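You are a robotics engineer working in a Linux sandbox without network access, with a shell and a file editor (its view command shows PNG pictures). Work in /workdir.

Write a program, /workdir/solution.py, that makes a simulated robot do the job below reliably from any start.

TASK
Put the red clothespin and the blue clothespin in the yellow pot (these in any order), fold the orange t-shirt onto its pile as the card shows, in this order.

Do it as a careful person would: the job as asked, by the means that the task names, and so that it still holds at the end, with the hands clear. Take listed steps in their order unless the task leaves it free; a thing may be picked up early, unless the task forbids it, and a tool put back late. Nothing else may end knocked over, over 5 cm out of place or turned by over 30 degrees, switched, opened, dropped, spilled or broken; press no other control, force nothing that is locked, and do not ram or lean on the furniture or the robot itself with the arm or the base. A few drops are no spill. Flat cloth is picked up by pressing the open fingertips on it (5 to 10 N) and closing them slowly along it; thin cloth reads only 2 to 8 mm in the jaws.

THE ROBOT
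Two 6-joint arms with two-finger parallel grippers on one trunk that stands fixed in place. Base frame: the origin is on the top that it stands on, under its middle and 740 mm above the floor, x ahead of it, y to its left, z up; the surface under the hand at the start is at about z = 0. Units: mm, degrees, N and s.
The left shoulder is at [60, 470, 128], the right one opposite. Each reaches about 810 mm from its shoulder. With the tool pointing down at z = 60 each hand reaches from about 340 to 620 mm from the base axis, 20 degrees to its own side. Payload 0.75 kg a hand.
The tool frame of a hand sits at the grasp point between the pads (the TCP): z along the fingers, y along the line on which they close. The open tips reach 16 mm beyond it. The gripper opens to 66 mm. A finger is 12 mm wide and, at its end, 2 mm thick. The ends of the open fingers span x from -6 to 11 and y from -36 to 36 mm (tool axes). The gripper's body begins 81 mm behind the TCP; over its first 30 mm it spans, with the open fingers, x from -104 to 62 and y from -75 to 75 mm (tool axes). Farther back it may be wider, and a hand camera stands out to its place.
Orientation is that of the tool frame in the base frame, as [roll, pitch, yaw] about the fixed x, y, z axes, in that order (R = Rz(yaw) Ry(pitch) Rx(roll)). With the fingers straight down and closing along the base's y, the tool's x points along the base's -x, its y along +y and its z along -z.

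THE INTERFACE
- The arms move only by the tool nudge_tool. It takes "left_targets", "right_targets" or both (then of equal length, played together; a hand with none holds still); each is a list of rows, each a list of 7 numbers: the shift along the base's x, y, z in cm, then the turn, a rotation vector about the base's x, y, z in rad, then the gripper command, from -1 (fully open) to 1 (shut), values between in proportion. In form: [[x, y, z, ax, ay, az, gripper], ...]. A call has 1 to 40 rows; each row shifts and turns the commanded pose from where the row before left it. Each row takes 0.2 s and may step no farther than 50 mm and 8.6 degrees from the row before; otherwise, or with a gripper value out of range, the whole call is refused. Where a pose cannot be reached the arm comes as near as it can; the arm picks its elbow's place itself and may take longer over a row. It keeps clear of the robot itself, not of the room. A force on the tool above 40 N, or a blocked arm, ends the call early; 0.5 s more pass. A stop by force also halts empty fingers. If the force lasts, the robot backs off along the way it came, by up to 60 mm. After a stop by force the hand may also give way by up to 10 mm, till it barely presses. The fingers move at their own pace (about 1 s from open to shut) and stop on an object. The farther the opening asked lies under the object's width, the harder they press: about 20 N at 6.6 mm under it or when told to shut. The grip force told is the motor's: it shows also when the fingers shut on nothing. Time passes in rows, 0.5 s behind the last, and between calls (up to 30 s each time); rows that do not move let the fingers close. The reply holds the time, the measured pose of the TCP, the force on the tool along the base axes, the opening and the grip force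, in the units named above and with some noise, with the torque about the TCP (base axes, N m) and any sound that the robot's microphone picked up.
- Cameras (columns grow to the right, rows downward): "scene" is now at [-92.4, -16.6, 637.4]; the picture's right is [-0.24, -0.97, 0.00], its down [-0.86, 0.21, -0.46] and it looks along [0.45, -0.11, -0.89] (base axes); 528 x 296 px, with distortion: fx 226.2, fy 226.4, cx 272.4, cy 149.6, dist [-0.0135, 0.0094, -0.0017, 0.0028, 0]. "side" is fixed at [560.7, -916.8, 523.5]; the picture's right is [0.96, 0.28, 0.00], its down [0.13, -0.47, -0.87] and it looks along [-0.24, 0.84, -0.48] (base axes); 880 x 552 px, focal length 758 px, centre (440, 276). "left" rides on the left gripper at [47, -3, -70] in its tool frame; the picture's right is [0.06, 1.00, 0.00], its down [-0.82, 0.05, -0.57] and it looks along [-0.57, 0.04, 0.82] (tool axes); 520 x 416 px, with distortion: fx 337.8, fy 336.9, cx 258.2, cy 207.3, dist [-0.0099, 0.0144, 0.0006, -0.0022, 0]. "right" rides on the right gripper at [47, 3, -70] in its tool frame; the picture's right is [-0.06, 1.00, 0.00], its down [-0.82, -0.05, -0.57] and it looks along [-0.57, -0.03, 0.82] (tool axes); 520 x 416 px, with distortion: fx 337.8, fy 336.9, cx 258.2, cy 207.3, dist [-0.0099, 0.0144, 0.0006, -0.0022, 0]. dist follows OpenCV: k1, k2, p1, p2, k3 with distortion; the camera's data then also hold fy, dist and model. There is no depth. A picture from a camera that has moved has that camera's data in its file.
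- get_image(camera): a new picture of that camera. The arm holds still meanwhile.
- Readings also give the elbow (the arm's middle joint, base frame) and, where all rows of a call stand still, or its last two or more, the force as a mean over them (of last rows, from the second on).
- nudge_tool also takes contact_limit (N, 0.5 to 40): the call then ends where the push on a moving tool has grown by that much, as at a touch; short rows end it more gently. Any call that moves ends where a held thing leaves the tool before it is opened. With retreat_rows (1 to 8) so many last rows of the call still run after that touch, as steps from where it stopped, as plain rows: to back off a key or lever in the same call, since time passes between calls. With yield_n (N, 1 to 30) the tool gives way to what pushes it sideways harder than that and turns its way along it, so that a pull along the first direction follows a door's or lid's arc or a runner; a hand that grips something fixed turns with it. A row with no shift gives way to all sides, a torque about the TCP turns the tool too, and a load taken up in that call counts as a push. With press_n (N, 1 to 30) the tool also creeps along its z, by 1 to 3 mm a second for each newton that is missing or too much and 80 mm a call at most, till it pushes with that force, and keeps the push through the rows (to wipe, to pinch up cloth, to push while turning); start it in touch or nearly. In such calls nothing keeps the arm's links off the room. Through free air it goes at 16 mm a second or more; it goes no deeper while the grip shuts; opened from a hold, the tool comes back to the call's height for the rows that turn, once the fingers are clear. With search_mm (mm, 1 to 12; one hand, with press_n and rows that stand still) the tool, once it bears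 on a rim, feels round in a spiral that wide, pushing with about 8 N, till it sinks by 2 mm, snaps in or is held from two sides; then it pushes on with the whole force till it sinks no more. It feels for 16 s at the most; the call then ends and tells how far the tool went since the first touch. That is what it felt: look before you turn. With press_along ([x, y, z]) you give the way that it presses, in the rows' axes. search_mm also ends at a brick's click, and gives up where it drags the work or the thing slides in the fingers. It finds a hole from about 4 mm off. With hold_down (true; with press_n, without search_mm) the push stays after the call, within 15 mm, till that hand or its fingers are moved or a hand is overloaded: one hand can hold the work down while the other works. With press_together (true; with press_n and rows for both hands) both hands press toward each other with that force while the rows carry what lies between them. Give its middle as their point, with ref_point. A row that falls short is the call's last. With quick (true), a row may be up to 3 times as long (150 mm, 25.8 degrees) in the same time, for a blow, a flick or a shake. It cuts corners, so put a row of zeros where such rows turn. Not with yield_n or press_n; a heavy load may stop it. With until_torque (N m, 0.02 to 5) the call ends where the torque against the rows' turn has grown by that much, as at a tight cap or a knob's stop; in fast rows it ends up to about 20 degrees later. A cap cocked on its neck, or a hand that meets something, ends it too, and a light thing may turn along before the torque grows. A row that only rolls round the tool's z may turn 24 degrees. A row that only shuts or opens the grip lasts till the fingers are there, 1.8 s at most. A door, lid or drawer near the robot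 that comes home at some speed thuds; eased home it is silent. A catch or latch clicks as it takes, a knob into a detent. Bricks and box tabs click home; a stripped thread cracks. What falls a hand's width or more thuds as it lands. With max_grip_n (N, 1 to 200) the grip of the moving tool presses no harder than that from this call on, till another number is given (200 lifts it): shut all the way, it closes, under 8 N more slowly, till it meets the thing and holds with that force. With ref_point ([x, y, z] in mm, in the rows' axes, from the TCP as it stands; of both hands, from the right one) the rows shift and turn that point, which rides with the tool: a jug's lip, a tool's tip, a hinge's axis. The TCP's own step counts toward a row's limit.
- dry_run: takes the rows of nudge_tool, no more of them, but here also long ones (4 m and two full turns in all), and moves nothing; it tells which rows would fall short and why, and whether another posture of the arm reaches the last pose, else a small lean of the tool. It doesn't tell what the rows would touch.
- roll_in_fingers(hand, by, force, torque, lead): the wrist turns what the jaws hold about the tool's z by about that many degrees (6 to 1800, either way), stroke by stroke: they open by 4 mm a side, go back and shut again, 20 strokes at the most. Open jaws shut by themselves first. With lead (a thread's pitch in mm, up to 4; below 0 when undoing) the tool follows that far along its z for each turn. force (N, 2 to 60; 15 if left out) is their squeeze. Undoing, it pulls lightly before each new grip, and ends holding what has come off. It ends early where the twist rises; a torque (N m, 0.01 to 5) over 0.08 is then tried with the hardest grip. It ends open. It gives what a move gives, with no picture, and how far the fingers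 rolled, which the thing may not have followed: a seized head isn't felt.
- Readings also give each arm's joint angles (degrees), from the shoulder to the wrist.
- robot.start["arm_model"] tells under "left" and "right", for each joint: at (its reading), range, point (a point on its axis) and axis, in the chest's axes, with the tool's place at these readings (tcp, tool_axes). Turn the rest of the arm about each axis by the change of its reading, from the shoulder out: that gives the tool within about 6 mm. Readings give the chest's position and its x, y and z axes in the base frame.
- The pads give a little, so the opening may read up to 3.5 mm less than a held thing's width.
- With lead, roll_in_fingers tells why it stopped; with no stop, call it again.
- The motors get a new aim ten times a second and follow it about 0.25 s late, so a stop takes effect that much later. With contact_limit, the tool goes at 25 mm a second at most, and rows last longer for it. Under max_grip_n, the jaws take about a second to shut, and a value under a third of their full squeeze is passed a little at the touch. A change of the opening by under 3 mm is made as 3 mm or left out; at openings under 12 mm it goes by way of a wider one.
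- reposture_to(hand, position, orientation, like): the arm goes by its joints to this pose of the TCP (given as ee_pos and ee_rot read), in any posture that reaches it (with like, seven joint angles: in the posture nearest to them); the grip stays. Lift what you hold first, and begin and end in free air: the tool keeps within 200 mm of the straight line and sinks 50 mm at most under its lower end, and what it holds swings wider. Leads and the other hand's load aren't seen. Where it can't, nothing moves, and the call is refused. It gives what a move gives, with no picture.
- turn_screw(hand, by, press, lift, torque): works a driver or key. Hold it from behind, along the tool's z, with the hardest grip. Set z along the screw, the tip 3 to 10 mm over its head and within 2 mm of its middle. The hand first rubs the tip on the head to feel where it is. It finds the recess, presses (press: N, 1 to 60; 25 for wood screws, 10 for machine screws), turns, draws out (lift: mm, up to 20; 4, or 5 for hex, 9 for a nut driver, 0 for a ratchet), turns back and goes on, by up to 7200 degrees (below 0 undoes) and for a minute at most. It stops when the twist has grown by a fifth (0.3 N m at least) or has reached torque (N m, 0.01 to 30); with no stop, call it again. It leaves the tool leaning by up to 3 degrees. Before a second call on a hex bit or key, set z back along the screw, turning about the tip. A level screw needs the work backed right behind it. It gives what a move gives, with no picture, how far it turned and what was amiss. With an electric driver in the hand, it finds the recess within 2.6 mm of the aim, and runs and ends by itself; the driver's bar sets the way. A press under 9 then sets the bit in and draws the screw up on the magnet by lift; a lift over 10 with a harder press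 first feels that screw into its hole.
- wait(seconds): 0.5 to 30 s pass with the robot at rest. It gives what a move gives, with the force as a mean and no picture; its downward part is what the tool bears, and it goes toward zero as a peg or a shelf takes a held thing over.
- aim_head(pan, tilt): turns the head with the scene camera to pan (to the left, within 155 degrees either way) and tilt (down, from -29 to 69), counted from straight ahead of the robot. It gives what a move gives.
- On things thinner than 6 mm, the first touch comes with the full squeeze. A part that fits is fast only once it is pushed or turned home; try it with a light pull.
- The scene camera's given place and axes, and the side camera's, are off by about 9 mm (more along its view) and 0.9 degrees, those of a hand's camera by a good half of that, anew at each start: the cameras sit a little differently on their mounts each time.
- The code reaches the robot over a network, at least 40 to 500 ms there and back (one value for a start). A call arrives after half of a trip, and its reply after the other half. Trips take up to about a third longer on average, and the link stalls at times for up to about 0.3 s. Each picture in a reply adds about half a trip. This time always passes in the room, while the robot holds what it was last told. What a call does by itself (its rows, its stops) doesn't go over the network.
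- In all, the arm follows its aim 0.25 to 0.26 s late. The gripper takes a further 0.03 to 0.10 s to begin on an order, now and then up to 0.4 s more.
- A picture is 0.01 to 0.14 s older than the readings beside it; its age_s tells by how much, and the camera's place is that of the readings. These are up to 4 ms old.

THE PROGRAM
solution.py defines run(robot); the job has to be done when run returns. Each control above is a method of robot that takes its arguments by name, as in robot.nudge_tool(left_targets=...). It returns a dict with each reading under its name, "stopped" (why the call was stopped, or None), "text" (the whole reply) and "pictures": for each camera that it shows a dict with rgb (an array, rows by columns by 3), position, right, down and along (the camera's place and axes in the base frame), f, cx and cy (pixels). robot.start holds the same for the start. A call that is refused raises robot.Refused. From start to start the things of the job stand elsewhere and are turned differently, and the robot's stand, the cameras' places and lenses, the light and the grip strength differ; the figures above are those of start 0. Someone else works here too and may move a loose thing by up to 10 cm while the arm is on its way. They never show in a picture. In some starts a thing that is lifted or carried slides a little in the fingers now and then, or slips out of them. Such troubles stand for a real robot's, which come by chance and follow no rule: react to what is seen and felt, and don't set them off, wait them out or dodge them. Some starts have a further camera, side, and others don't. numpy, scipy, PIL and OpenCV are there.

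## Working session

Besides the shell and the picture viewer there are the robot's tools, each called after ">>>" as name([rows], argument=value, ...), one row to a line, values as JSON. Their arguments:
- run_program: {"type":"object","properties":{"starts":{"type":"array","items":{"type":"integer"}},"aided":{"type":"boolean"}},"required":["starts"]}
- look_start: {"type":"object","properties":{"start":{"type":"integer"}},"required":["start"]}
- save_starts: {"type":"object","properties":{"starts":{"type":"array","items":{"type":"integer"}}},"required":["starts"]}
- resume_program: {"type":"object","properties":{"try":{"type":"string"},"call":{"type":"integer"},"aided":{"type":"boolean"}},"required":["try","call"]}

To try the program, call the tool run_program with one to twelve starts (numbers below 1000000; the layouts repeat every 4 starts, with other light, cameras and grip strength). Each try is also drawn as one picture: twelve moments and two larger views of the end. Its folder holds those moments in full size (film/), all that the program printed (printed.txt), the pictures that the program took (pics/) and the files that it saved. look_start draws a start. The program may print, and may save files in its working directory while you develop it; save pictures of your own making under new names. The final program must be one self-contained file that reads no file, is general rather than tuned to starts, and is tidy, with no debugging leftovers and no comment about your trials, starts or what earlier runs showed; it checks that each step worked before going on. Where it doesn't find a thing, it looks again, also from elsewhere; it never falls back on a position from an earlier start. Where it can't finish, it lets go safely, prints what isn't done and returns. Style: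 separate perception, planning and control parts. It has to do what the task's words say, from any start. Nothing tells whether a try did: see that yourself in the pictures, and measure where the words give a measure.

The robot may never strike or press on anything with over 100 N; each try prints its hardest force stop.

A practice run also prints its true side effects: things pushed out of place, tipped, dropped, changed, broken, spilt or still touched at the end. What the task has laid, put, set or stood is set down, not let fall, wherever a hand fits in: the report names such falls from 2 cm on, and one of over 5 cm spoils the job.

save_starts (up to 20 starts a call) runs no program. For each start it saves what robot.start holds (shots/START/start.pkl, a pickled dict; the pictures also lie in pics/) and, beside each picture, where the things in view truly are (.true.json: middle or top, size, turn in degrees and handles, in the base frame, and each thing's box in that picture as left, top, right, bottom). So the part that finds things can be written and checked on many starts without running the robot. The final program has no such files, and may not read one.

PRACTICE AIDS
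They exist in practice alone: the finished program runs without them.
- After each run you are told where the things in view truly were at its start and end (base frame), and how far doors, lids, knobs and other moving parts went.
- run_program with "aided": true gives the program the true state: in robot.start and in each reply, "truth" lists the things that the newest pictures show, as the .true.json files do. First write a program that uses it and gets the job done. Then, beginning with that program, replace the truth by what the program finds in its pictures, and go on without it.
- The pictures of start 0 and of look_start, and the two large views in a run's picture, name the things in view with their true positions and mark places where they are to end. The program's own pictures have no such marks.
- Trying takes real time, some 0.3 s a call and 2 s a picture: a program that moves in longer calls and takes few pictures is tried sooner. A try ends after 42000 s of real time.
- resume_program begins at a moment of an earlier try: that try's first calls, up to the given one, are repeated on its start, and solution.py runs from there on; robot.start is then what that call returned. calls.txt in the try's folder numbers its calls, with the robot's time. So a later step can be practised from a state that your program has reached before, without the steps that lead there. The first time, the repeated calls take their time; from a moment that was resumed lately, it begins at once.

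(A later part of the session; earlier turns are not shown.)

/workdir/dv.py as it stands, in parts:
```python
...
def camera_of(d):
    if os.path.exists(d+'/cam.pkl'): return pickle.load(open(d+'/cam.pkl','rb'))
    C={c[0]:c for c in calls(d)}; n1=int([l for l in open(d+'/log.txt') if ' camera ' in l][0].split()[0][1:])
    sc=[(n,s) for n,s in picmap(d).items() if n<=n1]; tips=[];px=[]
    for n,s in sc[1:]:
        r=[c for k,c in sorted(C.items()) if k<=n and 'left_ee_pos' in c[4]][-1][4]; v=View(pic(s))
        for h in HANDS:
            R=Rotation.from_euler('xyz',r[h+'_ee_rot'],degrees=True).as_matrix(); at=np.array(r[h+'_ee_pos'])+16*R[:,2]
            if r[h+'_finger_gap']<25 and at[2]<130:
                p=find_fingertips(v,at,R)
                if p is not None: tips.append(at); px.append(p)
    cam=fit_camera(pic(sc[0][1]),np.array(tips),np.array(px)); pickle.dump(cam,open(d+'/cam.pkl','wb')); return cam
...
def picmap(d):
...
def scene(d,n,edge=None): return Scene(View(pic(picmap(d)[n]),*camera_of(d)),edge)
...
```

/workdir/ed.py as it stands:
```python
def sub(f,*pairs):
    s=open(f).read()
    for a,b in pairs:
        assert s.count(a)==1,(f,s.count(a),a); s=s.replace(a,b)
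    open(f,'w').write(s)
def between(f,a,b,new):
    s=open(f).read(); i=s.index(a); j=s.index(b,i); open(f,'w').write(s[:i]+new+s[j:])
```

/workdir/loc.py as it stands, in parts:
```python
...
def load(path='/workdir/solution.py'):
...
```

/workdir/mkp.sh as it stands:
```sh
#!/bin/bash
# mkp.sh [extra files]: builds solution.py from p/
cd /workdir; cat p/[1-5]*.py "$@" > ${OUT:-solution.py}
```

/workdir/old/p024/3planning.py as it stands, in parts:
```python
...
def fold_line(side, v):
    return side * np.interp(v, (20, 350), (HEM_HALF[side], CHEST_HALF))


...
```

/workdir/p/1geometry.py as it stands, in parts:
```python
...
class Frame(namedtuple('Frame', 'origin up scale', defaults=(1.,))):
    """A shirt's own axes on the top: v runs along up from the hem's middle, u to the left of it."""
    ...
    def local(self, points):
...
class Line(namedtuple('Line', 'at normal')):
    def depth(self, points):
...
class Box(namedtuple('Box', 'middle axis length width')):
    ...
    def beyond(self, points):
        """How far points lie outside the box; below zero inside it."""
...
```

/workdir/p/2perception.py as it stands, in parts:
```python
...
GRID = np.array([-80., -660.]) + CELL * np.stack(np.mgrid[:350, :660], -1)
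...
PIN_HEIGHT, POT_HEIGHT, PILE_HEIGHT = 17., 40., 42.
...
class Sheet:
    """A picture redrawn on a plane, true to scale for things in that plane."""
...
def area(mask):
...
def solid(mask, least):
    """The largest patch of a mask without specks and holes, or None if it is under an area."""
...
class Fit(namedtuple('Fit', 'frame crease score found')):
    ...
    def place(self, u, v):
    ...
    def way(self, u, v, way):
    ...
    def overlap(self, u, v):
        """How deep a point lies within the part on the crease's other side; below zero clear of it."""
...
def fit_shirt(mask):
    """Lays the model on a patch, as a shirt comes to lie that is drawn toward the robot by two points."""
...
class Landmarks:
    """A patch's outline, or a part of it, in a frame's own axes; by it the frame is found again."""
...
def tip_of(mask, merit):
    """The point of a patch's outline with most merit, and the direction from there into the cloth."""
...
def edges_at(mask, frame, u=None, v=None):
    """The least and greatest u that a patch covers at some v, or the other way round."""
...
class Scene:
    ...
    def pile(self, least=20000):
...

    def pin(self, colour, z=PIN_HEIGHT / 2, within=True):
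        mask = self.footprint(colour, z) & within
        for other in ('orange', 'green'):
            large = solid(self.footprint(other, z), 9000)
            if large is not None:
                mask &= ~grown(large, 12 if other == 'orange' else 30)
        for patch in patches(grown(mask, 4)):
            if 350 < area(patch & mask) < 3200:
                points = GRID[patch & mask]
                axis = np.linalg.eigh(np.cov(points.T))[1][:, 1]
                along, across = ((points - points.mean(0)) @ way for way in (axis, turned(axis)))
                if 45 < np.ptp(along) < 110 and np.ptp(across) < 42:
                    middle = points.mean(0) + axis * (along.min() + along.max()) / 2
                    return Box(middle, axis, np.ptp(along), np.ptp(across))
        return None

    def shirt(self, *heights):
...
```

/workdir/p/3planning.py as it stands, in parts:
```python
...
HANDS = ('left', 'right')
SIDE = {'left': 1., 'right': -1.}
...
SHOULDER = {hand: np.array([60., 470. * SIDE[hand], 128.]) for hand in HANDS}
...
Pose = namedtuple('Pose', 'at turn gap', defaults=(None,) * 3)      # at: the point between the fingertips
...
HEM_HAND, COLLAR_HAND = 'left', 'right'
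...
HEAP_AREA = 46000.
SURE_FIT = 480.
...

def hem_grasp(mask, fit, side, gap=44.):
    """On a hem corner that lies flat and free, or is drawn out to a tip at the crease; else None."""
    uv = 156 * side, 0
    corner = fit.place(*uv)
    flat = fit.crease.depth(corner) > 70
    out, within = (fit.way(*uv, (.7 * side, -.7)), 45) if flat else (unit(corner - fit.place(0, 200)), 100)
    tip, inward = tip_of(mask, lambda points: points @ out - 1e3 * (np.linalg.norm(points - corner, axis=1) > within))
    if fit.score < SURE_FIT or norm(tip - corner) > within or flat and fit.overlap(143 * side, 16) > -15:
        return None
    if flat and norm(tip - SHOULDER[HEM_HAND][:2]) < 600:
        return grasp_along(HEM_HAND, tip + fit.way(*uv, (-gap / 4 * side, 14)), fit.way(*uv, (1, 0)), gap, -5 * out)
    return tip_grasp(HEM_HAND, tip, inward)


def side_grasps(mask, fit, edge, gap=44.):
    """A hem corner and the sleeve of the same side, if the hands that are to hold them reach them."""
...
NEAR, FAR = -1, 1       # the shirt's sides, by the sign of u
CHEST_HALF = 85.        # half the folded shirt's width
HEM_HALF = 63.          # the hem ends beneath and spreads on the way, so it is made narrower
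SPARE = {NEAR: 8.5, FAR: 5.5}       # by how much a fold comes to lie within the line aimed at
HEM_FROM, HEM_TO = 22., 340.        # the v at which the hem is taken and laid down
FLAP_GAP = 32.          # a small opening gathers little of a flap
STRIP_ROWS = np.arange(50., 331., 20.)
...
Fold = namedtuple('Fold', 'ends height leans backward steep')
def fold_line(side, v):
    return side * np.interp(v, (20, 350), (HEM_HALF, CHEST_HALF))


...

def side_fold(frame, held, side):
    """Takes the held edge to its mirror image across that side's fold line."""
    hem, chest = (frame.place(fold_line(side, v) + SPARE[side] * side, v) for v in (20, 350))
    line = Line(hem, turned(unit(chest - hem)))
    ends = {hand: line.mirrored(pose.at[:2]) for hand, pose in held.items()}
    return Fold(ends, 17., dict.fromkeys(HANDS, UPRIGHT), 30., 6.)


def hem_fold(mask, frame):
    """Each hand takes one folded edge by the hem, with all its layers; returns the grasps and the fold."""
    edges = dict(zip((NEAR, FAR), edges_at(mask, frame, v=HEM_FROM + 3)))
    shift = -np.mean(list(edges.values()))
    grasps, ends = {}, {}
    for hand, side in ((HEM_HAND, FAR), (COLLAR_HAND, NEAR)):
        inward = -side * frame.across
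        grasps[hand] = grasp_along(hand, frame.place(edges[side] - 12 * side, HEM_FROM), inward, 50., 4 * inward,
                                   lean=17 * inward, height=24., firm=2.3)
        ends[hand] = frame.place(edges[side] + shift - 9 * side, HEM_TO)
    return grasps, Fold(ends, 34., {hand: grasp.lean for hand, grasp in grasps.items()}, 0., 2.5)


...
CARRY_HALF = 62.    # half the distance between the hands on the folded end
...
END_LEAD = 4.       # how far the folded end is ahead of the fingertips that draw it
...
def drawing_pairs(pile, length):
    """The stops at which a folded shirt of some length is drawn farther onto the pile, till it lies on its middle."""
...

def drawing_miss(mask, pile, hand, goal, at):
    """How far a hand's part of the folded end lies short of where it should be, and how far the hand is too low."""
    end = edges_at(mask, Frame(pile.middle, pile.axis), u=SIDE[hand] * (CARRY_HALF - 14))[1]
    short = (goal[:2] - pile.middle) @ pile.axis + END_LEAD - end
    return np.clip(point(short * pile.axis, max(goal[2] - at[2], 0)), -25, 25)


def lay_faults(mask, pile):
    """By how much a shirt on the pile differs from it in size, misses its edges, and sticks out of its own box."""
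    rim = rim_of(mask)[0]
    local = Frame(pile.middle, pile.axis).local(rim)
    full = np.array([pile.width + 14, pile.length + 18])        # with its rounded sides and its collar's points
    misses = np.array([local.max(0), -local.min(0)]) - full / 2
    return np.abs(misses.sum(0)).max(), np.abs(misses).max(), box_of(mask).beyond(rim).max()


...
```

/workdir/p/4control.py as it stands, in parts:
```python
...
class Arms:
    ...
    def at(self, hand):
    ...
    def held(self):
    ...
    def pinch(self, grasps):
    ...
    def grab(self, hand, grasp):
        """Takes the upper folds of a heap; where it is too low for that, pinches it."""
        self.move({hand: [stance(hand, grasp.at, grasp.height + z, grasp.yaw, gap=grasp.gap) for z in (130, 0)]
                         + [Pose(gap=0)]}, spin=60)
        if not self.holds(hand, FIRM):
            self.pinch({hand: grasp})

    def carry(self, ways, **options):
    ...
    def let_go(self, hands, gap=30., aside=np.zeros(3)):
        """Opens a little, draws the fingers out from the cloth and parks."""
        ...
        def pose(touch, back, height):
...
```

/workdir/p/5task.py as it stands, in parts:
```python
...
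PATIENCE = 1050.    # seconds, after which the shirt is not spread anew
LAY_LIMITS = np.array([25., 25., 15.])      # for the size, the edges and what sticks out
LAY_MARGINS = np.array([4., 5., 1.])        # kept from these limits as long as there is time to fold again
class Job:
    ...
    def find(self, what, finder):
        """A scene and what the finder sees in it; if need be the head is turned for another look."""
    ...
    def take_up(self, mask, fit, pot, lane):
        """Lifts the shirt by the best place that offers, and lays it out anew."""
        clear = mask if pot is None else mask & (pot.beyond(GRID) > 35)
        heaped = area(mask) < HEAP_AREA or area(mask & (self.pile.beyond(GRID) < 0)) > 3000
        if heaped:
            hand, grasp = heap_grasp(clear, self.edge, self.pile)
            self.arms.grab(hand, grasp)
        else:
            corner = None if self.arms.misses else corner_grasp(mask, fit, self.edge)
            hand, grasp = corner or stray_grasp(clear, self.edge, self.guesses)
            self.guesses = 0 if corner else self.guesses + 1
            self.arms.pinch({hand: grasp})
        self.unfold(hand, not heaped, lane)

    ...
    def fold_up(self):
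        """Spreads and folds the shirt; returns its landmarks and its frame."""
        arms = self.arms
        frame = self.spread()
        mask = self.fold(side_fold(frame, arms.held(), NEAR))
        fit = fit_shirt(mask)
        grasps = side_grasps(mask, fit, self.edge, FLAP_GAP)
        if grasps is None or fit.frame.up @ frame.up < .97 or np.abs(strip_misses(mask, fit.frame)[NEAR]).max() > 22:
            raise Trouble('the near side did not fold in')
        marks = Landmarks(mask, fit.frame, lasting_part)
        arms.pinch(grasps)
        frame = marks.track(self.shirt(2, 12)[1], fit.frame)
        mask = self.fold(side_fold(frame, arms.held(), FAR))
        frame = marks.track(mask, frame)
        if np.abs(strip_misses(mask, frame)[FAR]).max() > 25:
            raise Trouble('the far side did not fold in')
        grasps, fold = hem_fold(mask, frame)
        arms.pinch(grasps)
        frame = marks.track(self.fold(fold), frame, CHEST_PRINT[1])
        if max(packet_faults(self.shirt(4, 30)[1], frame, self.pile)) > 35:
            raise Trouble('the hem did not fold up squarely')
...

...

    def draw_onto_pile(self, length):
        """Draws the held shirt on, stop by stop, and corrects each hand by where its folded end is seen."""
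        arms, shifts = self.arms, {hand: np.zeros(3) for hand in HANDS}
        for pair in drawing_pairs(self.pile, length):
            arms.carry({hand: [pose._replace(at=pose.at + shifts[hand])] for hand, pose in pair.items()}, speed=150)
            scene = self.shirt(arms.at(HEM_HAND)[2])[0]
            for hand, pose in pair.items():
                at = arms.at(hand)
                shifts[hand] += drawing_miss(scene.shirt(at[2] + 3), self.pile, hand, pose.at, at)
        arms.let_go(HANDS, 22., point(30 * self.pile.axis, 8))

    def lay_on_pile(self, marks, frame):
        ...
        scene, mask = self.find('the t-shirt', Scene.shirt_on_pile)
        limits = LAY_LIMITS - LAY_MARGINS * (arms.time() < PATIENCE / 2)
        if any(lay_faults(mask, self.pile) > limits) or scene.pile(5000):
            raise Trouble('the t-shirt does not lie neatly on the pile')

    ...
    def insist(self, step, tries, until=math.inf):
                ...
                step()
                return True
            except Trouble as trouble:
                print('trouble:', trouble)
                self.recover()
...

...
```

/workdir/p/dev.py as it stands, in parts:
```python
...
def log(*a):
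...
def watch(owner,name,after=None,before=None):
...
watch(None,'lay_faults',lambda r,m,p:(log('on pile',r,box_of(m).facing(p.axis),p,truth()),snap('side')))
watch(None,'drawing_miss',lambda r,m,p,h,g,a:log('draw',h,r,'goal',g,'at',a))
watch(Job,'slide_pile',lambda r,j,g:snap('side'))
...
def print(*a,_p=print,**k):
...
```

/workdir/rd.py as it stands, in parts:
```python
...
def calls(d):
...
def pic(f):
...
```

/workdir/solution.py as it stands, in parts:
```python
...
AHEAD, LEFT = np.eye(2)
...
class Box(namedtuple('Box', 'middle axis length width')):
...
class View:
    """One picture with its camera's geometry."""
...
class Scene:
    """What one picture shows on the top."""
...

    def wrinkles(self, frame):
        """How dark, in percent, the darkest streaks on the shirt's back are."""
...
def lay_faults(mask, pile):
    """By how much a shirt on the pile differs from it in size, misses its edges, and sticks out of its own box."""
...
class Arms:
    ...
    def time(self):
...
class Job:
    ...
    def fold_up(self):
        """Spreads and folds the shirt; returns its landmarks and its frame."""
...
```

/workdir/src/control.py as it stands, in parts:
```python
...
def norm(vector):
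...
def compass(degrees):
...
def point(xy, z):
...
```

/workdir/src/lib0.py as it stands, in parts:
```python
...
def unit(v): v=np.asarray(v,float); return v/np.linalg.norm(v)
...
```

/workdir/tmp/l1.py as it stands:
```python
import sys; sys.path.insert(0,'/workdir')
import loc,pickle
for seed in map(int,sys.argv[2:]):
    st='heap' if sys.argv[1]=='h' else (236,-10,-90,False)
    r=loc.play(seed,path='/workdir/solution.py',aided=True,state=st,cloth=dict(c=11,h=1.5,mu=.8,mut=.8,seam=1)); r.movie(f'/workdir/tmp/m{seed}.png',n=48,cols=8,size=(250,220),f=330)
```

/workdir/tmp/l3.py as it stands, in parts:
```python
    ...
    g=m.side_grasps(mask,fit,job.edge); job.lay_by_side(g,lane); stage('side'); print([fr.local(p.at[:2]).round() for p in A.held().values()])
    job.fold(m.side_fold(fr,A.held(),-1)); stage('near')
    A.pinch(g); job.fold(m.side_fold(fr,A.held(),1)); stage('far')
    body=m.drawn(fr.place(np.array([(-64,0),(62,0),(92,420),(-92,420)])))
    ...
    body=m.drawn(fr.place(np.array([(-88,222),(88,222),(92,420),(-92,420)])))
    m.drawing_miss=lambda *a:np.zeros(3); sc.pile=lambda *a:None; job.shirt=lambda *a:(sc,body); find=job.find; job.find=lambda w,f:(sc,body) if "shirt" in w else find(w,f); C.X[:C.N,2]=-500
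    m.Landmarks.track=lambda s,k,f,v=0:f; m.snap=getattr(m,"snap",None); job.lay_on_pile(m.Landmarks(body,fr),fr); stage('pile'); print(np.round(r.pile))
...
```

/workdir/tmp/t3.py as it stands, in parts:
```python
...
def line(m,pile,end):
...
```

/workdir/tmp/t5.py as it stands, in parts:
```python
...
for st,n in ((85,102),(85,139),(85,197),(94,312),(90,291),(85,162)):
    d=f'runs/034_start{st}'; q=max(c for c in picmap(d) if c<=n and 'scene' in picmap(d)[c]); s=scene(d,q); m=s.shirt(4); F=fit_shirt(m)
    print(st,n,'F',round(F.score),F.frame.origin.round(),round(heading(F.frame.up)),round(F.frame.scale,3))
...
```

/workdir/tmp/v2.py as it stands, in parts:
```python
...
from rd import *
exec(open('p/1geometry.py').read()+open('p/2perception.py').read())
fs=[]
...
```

View /workdir/tmp/a.png

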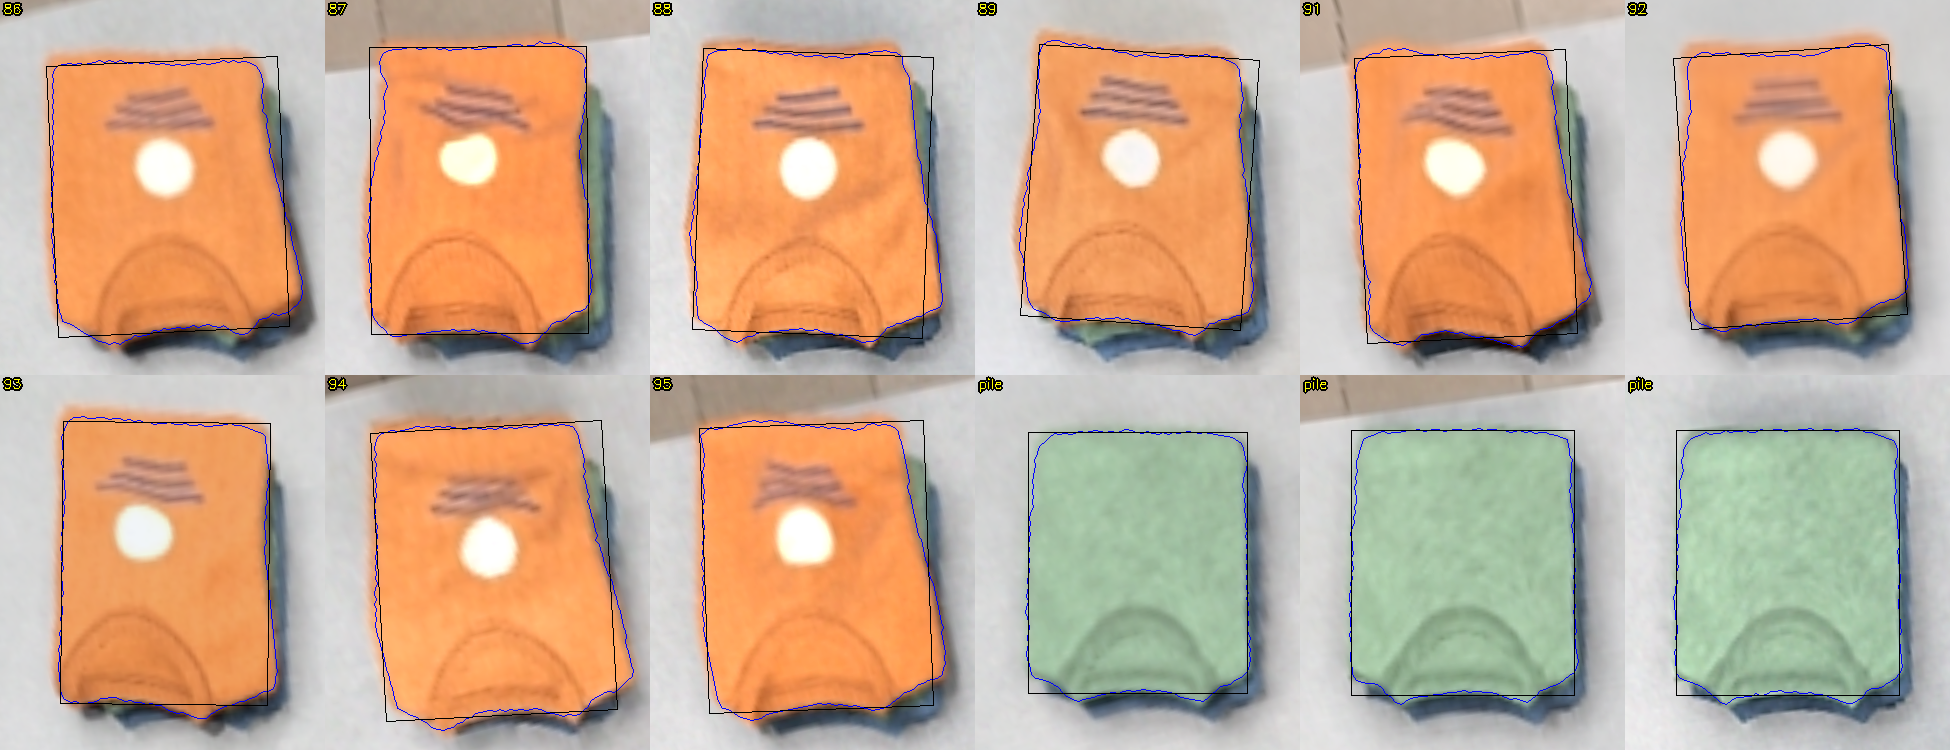

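```bash
cd /workdir; cp -r p old/p034; python3 - <<'E'
from ed import *
sub('p/2perception.py',
("""    def pin(self, colour, z=PIN_HEIGHT / 2, within=True):""",
'''    def shirt_on_slope(self, frame, held):
        """The shirt as it runs along a frame on the pile up to a point at which it is held."""
        heights = np.interp(frame.local(GRID)[..., 1], (-100, frame.local(held[:2])[1]), (PILE_HEIGHT + 10, held[2] + 3))
        return solid(Sheet(self.view, self.white, np.dstack([GRID, heights])).mask('orange') & self.top, 6000)

    def pin(self, colour, z=PIN_HEIGHT / 2, within=True):'''))
between('p/3planning.py','def hem_grasp(','    if flat and norm(tip - SHOULDER','''def hem_grasp(mask, fit, side, gap=44.):
    """On a hem corner that lies flat and free, or is drawn out to a tip at the crease; else None."""
    uv = 156 * side, 0
    corner = fit.place(*uv)
    flat = fit.crease.depth(corner) > 70
    out, within = (fit.way(*uv, (.7 * side, -.7)), 45) if flat else (unit(corner - fit.place(0, 200)), 100)
    places = [corner] + [fit.place(110 * side, 0)] * int(fit.crease.depth(corner) > 150)     # a far corner may lag

    def astray(points):
        return np.min([np.linalg.norm(points - at, axis=-1) for at in places], 0) > within

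    tip, inward = tip_of(mask, lambda points: points @ out - 1e3 * astray(points))
    if fit.score < SURE_FIT or astray(tip) or flat and fit.overlap(143 * side, 16) > -15:
        return None
''')
sub('p/3planning.py',
("""HEM_HALF = 63.          # the hem ends beneath and spreads on the way, so it is made narrower
""","""HEM_HALF = {NEAR: 74., FAR: 61.}    # the hem ends beneath and spreads on the way, so it is made narrower
"""),
("""HEM_FROM, HEM_TO = 22., 340.        # the v at which the hem is taken and laid down
""","""HEM_FROM, HEM_TO = 22., {NEAR: 344., FAR: 350.}     # the v at which the hem is taken and laid down
SLEEVE_HOLD = -162.     # the u at which the collar hand holds the flat shirt
"""),
("(HEM_HALF, CHEST_HALF))","(HEM_HALF[side], CHEST_HALF))"),
('''def side_fold(frame, held, side):
    """Takes the held edge to its mirror image across that side's fold line."""
''','''def centred(mask, frame):
    """The frame, moved to the middle of the strip's chest; the near shoulder will open a little when it hangs."""
    middle = np.mean([edges_at(mask, frame, v=v) for v in STRIP_ROWS[-6:]])
    return frame._replace(origin=frame.place(middle - 3, 0))


def collar_hand_error(frame, held):
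    """How much farther along u the collar hand is than it reads, judged by its hold on the flat shirt."""
    return np.clip(.3 * (SLEEVE_HOLD - frame.local(held[COLLAR_HAND].at[:2])[0]), -7, 7)


def side_fold(frame, held, side, error):
    """Takes the held edge to its mirror image across that side's fold line."""
'''),
("""    return Fold(ends, 17., dict""","""    ends[COLLAR_HAND] -= 2 * error * frame.across
    return Fold(ends, 17., dict"""),
("- 9 * side, HEM_TO)","- 9 * side, HEM_TO[side])"),
)
between('p/3planning.py','def drawing_miss(','def lay_faults','''def drawing_misses(mask, frame, goals, held):
    """How each hand has to shift for the drawn shirt to be as far on as planned, and along the pile's middle."""
    end = np.mean([edges_at(mask, frame, u=side * (CARRY_HALF - 14))[1] for side in (NEAR, FAR)])
    rows = np.linspace(-85, end - 25, 10)
    middles = [np.mean(edges_at(mask, frame, v=v)) for v in rows]
    front, back = np.polyval(np.polyfit(rows, middles, 1), (end, rows[0]))
    short = frame.local(goals['left'].at[:2])[1] + END_LEAD - end
    skew = (held['left'].at - held['right'].at)[:2] @ frame.up / 2
    steer = np.clip(skew - .4 * (back - 3), -5, 5) - skew
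    return {hand: np.clip(point(frame.way(-front, short + SIDE[hand] * steer), max(goal.at[2] - held[hand].at[2], 0)), -25, 25)
            for hand, goal in goals.items()}


''')
sub('p/4control.py',("            self.pinch({hand: grasp})\n","            self.pinch({hand: grasp._replace(height=grasp.height - 22)})\n"))
sub('p/5task.py',
("""        heaped = area(mask) < HEAP_AREA or area(mask & (self.pile.beyond(GRID) < 0)) > 3000
""","""        on_pile = area(mask & (self.pile.beyond(GRID) < 0)) > 3000
        heaped = on_pile or area(mask) < HEAP_AREA and self.arms.misses % 2 == 0
"""),
("""        mask = self.fold(side_fold(frame, arms.held(), NEAR))
""","""        error = collar_hand_error(frame, arms.held())
        mask = self.fold(side_fold(frame, arms.held(), NEAR, error))
"""),
("arms.held(), FAR))","arms.held(), FAR, error))"),
("""        grasps, fold = hem_fold(mask, frame)
""","""        frame = centred(mask, frame)
        marks = Landmarks(mask, frame, lasting_part)
        grasps, fold = hem_fold(mask, frame)
"""))
between('p/5task.py','    def draw_onto_pile','        arms.let_go(HANDS, 22.','''    def draw_onto_pile(self, length):
        """Draws the held shirt on, stop by stop, and corrects the hands by where it is seen to be."""
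        arms, frame = self.arms, Frame(self.pile.middle, self.pile.axis)
        shifts = dict.fromkeys(HANDS, np.zeros(3))
        for pair in drawing_pairs(self.pile, length):
            arms.carry({hand: [pose._replace(at=pose.at + shifts[hand])] for hand, pose in pair.items()}, speed=150)
            between = (arms.at('left') + arms.at('right')) / 2
            mask = self.find('the t-shirt', lambda scene: scene.shirt_on_slope(frame, between))[1]
            shifts = {hand: shifts[hand] + miss for hand, miss in drawing_misses(mask, frame, pair, arms.held()).items()}
''')
sub('p/dev.py',("watch(None,'drawing_miss',lambda r,m,p,h,g,a:log('draw',h,r,'goal',g,'at',a))","watch(None,'drawing_misses',lambda r,m,f,g,a:log('draw',r,'goal',[p.at for p in g.values()],'at',[p.at for p in a.values()]))"))
sub('tmp/l3.py',("m.side_fold(fr,A.held(),-1)","m.side_fold(fr,A.held(),-1,m.collar_hand_error(fr,A.held()))"),("m.side_fold(fr,A.held(),1)","m.side_fold(fr,A.held(),1,2.)"),
("m.drawing_miss=lambda *a:np.zeros(3);","m.drawing_misses=lambda *a:dict.fromkeys(m.HANDS,np.zeros(3));"))
E
./mkp.sh p/dev.py; ./py tmp/l3.py 0 2>&1 | cut -c1-250; grep -E "HOOK|CRASH" loc/*/log.txt; ./py tmp/t5.py
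```

```text
0 cal t23 []
0 unfold t72 []
0 diag side t94 []
0 side t109 []
[array([-101.,   21.]), array([-133.,  357.])]
0 near t115 []
0 far t129 []
0 hem t146 [(130.9, 'hands collide'), (131.7, 'hands collide'), (131.9, 'hands collide')]
0 pile t189 [(166.7, 'hands collide'), (166.9, 'hands collide'), (167.1, 'hands collide'), (170.5, 'left body hits table'), (170.5, 'hands collide')]
[286. 148.  88.]
0 back t220 []
[295. 397.  88.]
85 102 F 688 [145. 215.] -79 1.008
  side 1 corner [300. 244.] depth 225 tip [253. 235.] d 48 overlap -149 hem [244. 219.] sl [390. -98.]
  side -1 corner [149. 175.] depth 79 tip [255. 230.] d 120 overlap 47 hem None sl None
85 139 F 663 [182. 210.] -82 1.01
  side 1 corner [338. 231.] depth 244 tip [379. 165.] d 78 overlap -175 hem [305. 174.] sl [ 411. -116.]
  side -1 corner [154. 179.] depth 64 tip [278. 199.] d 126 overlap 36 hem [112. 205.] sl None
85 197 F 594 [193. 219.] -84 1.011
  side 1 corner [350. 236.] depth 257 tip [281. 231.] d 70 overlap -200 hem [271. 216.] sl [ 416. -112.]
  side -1 corner [139. 190.] depth 51 tip [260. 227.] d 126 overlap 31 hem [ 63. 176.] sl None
94 312 F 529 [198. 247.] -88 1.019
  side 1 corner [356. 252.] depth 271 tip [352. 201.] d 51 overlap -209 hem None sl [ 395. -103.]
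  side -1 corner [130. 239.] depth 46 tip [252. 205.] d 126 overlap 20 hem [ 96. 186.] sl None
90 291 F 609 [ 76. 200.] -53 0.998
  side 1 corner [201. 293.] depth 100 tip [170. 233.] d 67 overlap -88 hem None sl [431.  28.]
  side -1 corner [277. 131.] depth 163 tip [404. 113.] d 129 overlap 56 hem None sl None
85 162 F 711 [ 81. 212.] -61 1.004
  side 1 corner [218. 287.] depth 105 tip [172. 247.] d 61 overlap -83 hem None sl [410.  -9.]
  side -1 corner [280. 134.] depth 168 tip [396.  77.] d 129 overlap 40 hem None sl None
```

```bash
cd /workdir; cat > tmp/t6.py <<'E'
from dv import *
import types
O={}; exec(''.join(open(f'/workdir/old/p034/{n}.py').read() for n in ('1geometry','2perception','3planning')),O)
def show(g): return g and {h[0]:x.at.round().tolist() for h,x in g.items()}
for d in sorted(glob.glob('runs/034_start*')):
    L=open(d+'/log.txt').read().splitlines()
    last=lambda n:scene(d,max(c for c in picmap(d) if c<=n and 'scene' in picmap(d)[c]))
    if not d.endswith('84'):
      for i,l in enumerate(L):
        w=l.split(); n=int(w[0][1:])
        if w[3]=='fit' and int(w[4])>470 and ' flat ' not in L[min(i+1,len(L)-1)]:
            s=last(n); m=s.shirt(4); F=fit_shirt(m); a,b=show(O['side_grasps'](m,F,s.edge)),show(side_grasps(m,F,s.edge))
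            if a!=b: print(d[-2:],n,a,b)
    on=[l for l in L if ' on pile ' in l]
    if not on: continue
    g=list(map(float,re.findall(r'box\(\[(-?\d+),(-?\d+)\] (-?\d+) (\d+)x(\d+)',on[0])[1])); fr=Frame(np.array(g[:2]),compass(g[2]))
    D=[l for l in L if ' draw ' in l][:8]; o=[]
    for a,b in zip(D[::2],D[1::2]):
        s=last(int(a.split()[0][1:])); P=lambda k:{h:Pose(np.array(eval(x.split()[k]),float)) for h,x in zip(HANDS,(a,b))}
        held=P(-1); r=drawing_misses(s.shirt_on_slope(fr,(held['left'].at+held['right'].at)/2),fr,P(-3),held)
        o.append(' '.join('(%+3.0f %+3.0f %2.0f)'%(x[:2]@fr.across,x[:2]@fr.up,x[2]) for x in r.values()))
    print(d[-2:],' | '.join(o))
E
./py tmp/t6.py
```

```text
85 102 None {'l': [244.0, 219.0], 'r': [390.0, -98.0]}
85 139 None {'l': [305.0, 174.0], 'r': [411.0, -116.0]}
85 197 None {'l': [271.0, 216.0], 'r': [416.0, -112.0]}
86 ( +2  -9  9) ( +2  -4 14) | ( +1  +6  2) ( +1  +3  0) | ( -3  +8  1) ( -3  -2  0) | ( -5  +6  0) ( -5  -5  0)
87 ( -1 -25  8) ( -1 -18 15) | ( -2  -1  0) ( -2  +6  0) | ( -5  -5  1) ( -5  -1  0) | ( -6  -1  0) ( -6  +4 11)
88 ( -2 -13 11) ( -2 -12 13) | ( -5  -0  1) ( -5  -2  1) | ( -6  +1  0) ( -6  -3  0) | ( -5  -0  0) ( -5  -4  0)
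89 ( +0 -24  6) ( +0 -22 14) | ( -1  -2  1) ( -1  -5  2) | ( -2  -0  0) ( -2  -0  0) | ( -1  -2  0) ( -1  +1  0)
91 ( -6 -17  9) ( -6 -19 14) | ( -9  +3  0) ( -9  -4  0) | (-11  +3  0) (-11  -8  0) | (-10  +3  0) (-10  -8  0)
92 ( +1 -14  7) ( +1 -17 14) | ( +1  +3  2) ( +1  -2  1) | ( -2  +3  1) ( -2  -4  0) | ( -1  +2  0) ( -1  -4  0)
93 ( +6 -18  5) ( +6 -19 13) | ( +6  -1  1) ( +6  -4  2) | ( +5  -3  1) ( +5  -7  0) | ( +7  -0  0) ( +7  -3  0)
94 ( -5 -10  8) ( -5 -14 12) | ( -5  +5  0) ( -5  +1  1) | (-11  +7  2) (-11  -6  1) | (-12  +7  0) (-12  -6  0)
95 ( -9 -12 11) ( -9 -16 14) | ( -7  +1  0) ( -7  -8  2) | ( -9  +3  0) ( -9  -8  0) | ( -9  +4  0) ( -9  -5  0)
```

```bash
cd /workdir; python3 - <<'E'
from ed import *
sub('p/5task.py',
("""        limits = LAY_LIMITS - LAY_MARGINS * (arms.time() < PATIENCE / 2)
        if any(lay_faults(mask, self.pile) > limits) or scene.pile(5000):
""","""        faults = lay_faults(mask, self.pile)
        print('on the pile: size off by {:.0f} mm, edges by {:.0f} mm, sticking out by {:.0f} mm'.format(*faults))
        if any(faults > LAY_LIMITS - LAY_MARGINS * (arms.time() < PATIENCE / 2)) or scene.pile(5000):
"""),
("""                return True
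            except Trouble as trouble:
""","""                return True
            except (Trouble, ValueError, IndexError) as trouble:        # the last two: a picture that makes no sense
"""))
E
./mkp.sh p/dev.py; ./py tmp/l3.py 0 2>&1 | cut -c1-250; grep -E "HOOK|CRASH" loc/*/log.txt; ./mkp.sh; ./py tmp/l3.py 1 2>&1 | cut -c1-200; python3 -m pyflakes solution.py 2>&1 | head; tail -8 solution.py; grep -c "" solution.py; awk 'length>124' solution.py | wc -l
```

```text
0 cal t23 []
0 unfold t72 []
0 diag side t94 []
0 side t109 []
[array([-101.,   21.]), array([-133.,  357.])]
0 near t115 []
0 far t129 []
0 hem t146 [(130.9, 'hands collide'), (131.7, 'hands collide'), (131.9, 'hands collide')]
0 pile t189 [(166.7, 'hands collide'), (166.9, 'hands collide'), (167.1, 'hands collide'), (170.5, 'left body hits table'), (170.5, 'hands collide')]
[286. 148.  88.]
0 back t220 []
[295. 397.  88.]
1 cal t22 []
1 unfold t70 []
1 diag side t91 []
1 side t106 []
[array([-105.,   17.]), array([-137.,  355.])]
1 near t112 []
1 far t125 []
1 hem t142 [(127.8, 'hands collide'), (128.6, 'hands collide'), (128.8, 'hands collide')]
on the pile: size off by 0 mm, edges by 0 mm, sticking out by 0 mm
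1 pile t184 [(162.5, 'hands collide'), (162.7, 'hands collide'), (162.9, 'hands collide')]
[241. 147.  73.]
1 back t214 []
[320. 404.  73.]
python3.13: No module named pyflakes
        if not self.insist(self.put_pile_back, 3):
            undone.append('the pile is not back in its place')
        return undone


def run(robot):
    undone = Job(robot).do()
    print('Not done: ' + '; '.join(undone) if undone else 'Done.')
1634
2
```

```bash
cd /workdir; cat loc.py l2.sh | head -60; sed -n '/def fold_up/,/return marks/p' solution.py; nproc
```

```text
import sys,os,time,importlib.util
os.environ['OMP_NUM_THREADS']=os.environ['OPENBLAS_NUM_THREADS']='1'
sys.path.insert(0,'/workdir/sim')
import robot as RB, cloth as C, numpy as np, cv2
def load(path='/workdir/solution.py'):
    sp=importlib.util.spec_from_file_location('sol',path); m=importlib.util.module_from_spec(sp); sp.loader.exec_module(m); return m
def play(seed,path='/workdir/solution.py',fn='run',**kw):
    out=f'/workdir/loc/{seed}'; r=RB.Robot(seed,out=out,**kw); os.chdir(out); t=time.time(); m=load(path)
    try: getattr(m,fn)(r)
    finally: os.chdir('/workdir')
    print(seed,'sim %.0f real %.0f'%(r.t,time.time()-t),r.warn[:8]); return r
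if __name__=='__main__':
    for s in sys.argv[1:]: play(int(s),aided=True).movie(f'/workdir/tmp/m{s}.png')
#!/bin/bash
# l2.sh kind seedA seedB : two local runs side by side
cd /workdir; (timeout 560 ./py tmp/l1.py $1 $2 > tmp/o$2.txt 2>&1) & timeout 560 ./py tmp/l1.py $1 $3 > tmp/o$3.txt 2>&1; wait; tail -n 4 tmp/o$2.txt tmp/o$3.txt | cut -c1-600
    def fold_up(self):
        """Spreads and folds the shirt; returns its landmarks and its frame."""
        arms = self.arms
        frame = self.spread()
        error = collar_hand_error(frame, arms.held())
        mask = self.fold(side_fold(frame, arms.held(), NEAR, error))
        fit = fit_shirt(mask)
        grasps = side_grasps(mask, fit, self.edge, FLAP_GAP)
        if grasps is None or fit.frame.up @ frame.up < .97 or np.abs(strip_misses(mask, fit.frame)[NEAR]).max() > 22:
            raise Trouble('the near side did not fold in')
        marks = Landmarks(mask, fit.frame, lasting_part)
        arms.pinch(grasps)
        frame = marks.track(self.shirt(2, 12)[1], fit.frame)
        mask = self.fold(side_fold(frame, arms.held(), FAR, error))
        frame = marks.track(mask, frame)
        if np.abs(strip_misses(mask, frame)[FAR]).max() > 25:
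            raise Trouble('the far side did not fold in')
        frame = centred(mask, frame)
        marks = Landmarks(mask, frame, lasting_part)
        grasps, fold = hem_fold(mask, frame)
        arms.pinch(grasps)
        frame = marks.track(self.fold(fold), frame, CHEST_PRINT[1])
        if max(packet_faults(self.shirt(4, 30)[1], frame, self.pile)) > 35:
            raise Trouble('the hem did not fold up squarely')
        return marks, frame
2
```

```bash
cd /workdir; cat > tmp/t7.py <<'E'
# replays fold_up on recorded pictures
from dv import *
import loc
m=loc.load('/workdir/solution.py')
for st in (86,87,88,89,91,92,93,94,95):
    d=f'runs/034_start{st}'; L=open(d+'/log.txt').read().splitlines(); C={c[0]:c for c in calls(d)}
    n0=[int(l.split()[0][1:]) for l in L if ' wrinkles ' in l]; n1=[int(l.split()[0][1:]) for l in L if ' packet ' in l][0]; n0=max(n for n in n0 if n<n1)
    seq=[c for c in sorted(picmap(d)) if n0<=c<=n1 and 'scene' in picmap(d)[c]]; cur=[None]
    class A:
        def held(s):
            r=[c for k,c in sorted(C.items()) if k<=cur[0] and 'left_ee_pos' in c[4]][-1][4]; o={}
            for h in HANDS:
                R=Rotation.from_euler('xyz',r[h+'_ee_rot'],degrees=True).as_matrix(); o[h]=m.Pose(np.array(r[h+'_ee_pos'])+16*R[:,2],R,0)
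            return o
        def pinch(s,g): pass
    j=object.__new__(m.Job); j.arms=A(); j.camera=camera_of(d); j.pile=m.Box(np.zeros(2),AHEAD,210,175); it=iter(seq)
    def look():
        cur[0]=next(it); s=m.Scene(m.View(pic(picmap(d)[cur[0]]),*j.camera)); j.edge=s.edge; return s
    j.look=look; j.spread=lambda:m.fit_shirt(j.shirt(4)[1]).frame; out=[]
    def fold(f): out.append({h[0]:e.round().tolist() for h,e in f.ends.items()}); return j.shirt(2,12)[1]
    j.fold=fold; ce,he=m.centred,m.collar_hand_error
    m.centred=lambda k,f:(out.append('c%.0f'%f.local(ce(k,f).origin)[0]),ce(k,f))[1]; m.collar_hand_error=lambda f,h:(out.append('e%.1f'%he(f,h)),he(f,h))[1]
    try: marks,fr=j.fold_up(); print(st,out,len(marks.marks))
    except Exception as e: print(st,repr(e),out)
    m.centred,m.collar_hand_error=ce,he
E
./py tmp/t7.py
```

```text
86 ['e5.7', {'l': [189.0, 188.0], 'r': [236.0, -161.0]}, {'l': [250.0, 177.0], 'r': [268.0, -157.0]}, 'c6', {'l': [328.0, -149.0], 'r': [206.0, -151.0]}] 135
87 ['e-1.4', {'l': [233.0, 172.0], 'r': [203.0, -181.0]}, {'l': [257.0, 162.0], 'r': [261.0, -182.0]}, 'c-0', {'l': [298.0, -176.0], 'r': [179.0, -164.0]}] 137
88 ['e-0.7', {'l': [208.0, 179.0], 'r': [209.0, -173.0]}, {'l': [261.0, 168.0], 'r': [259.0, -175.0]}, 'c-0', {'l': [303.0, -171.0], 'r': [181.0, -163.0]}] 137
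89 ['e-0.8', {'l': [227.0, 177.0], 'r': [211.0, -179.0]}, {'l': [252.0, 162.0], 'r': [263.0, -181.0]}, 'c1', {'l': [297.0, -176.0], 'r': [182.0, -163.0]}] 137
91 ['e3.2', {'l': [198.0, 188.0], 'r': [225.0, -167.0]}, {'l': [246.0, 174.0], 'r': [269.0, -162.0]}, 'c2', {'l': [320.0, -153.0], 'r': [197.0, -152.0]}] 136
92 ['e0.4', {'l': [180.0, 185.0], 'r': [215.0, -167.0]}, {'l': [246.0, 176.0], 'r': [264.0, -165.0]}, 'c-4', {'l': [306.0, -155.0], 'r': [178.0, -153.0]}] 134
93 ['e0.4', {'l': [201.0, 183.0], 'r': [213.0, -171.0]}, {'l': [246.0, 168.0], 'r': [261.0, -165.0]}, 'c-4', {'l': [300.0, -162.0], 'r': [176.0, -155.0]}] 134
94 ['e6.4', {'l': [233.0, 183.0], 'r': [240.0, -157.0]}, {'l': [262.0, 169.0], 'r': [268.0, -158.0]}, 'c9', {'l': [322.0, -155.0], 'r': [210.0, -149.0]}] 135
95 ['e0.2', {'l': [163.0, 188.0], 'r': [214.0, -162.0]}, {'l': [238.0, 177.0], 'r': [263.0, -164.0]}, 'c-4', {'l': [307.0, -154.0], 'r': [171.0, -154.0]}] 137
```

```bash
cd /workdir; ./mkp.sh; cp -r p old/p035; cp solution.py old/solution035.py; grep -n "truth\|open(" solution.py
```

```text
(no output)
```

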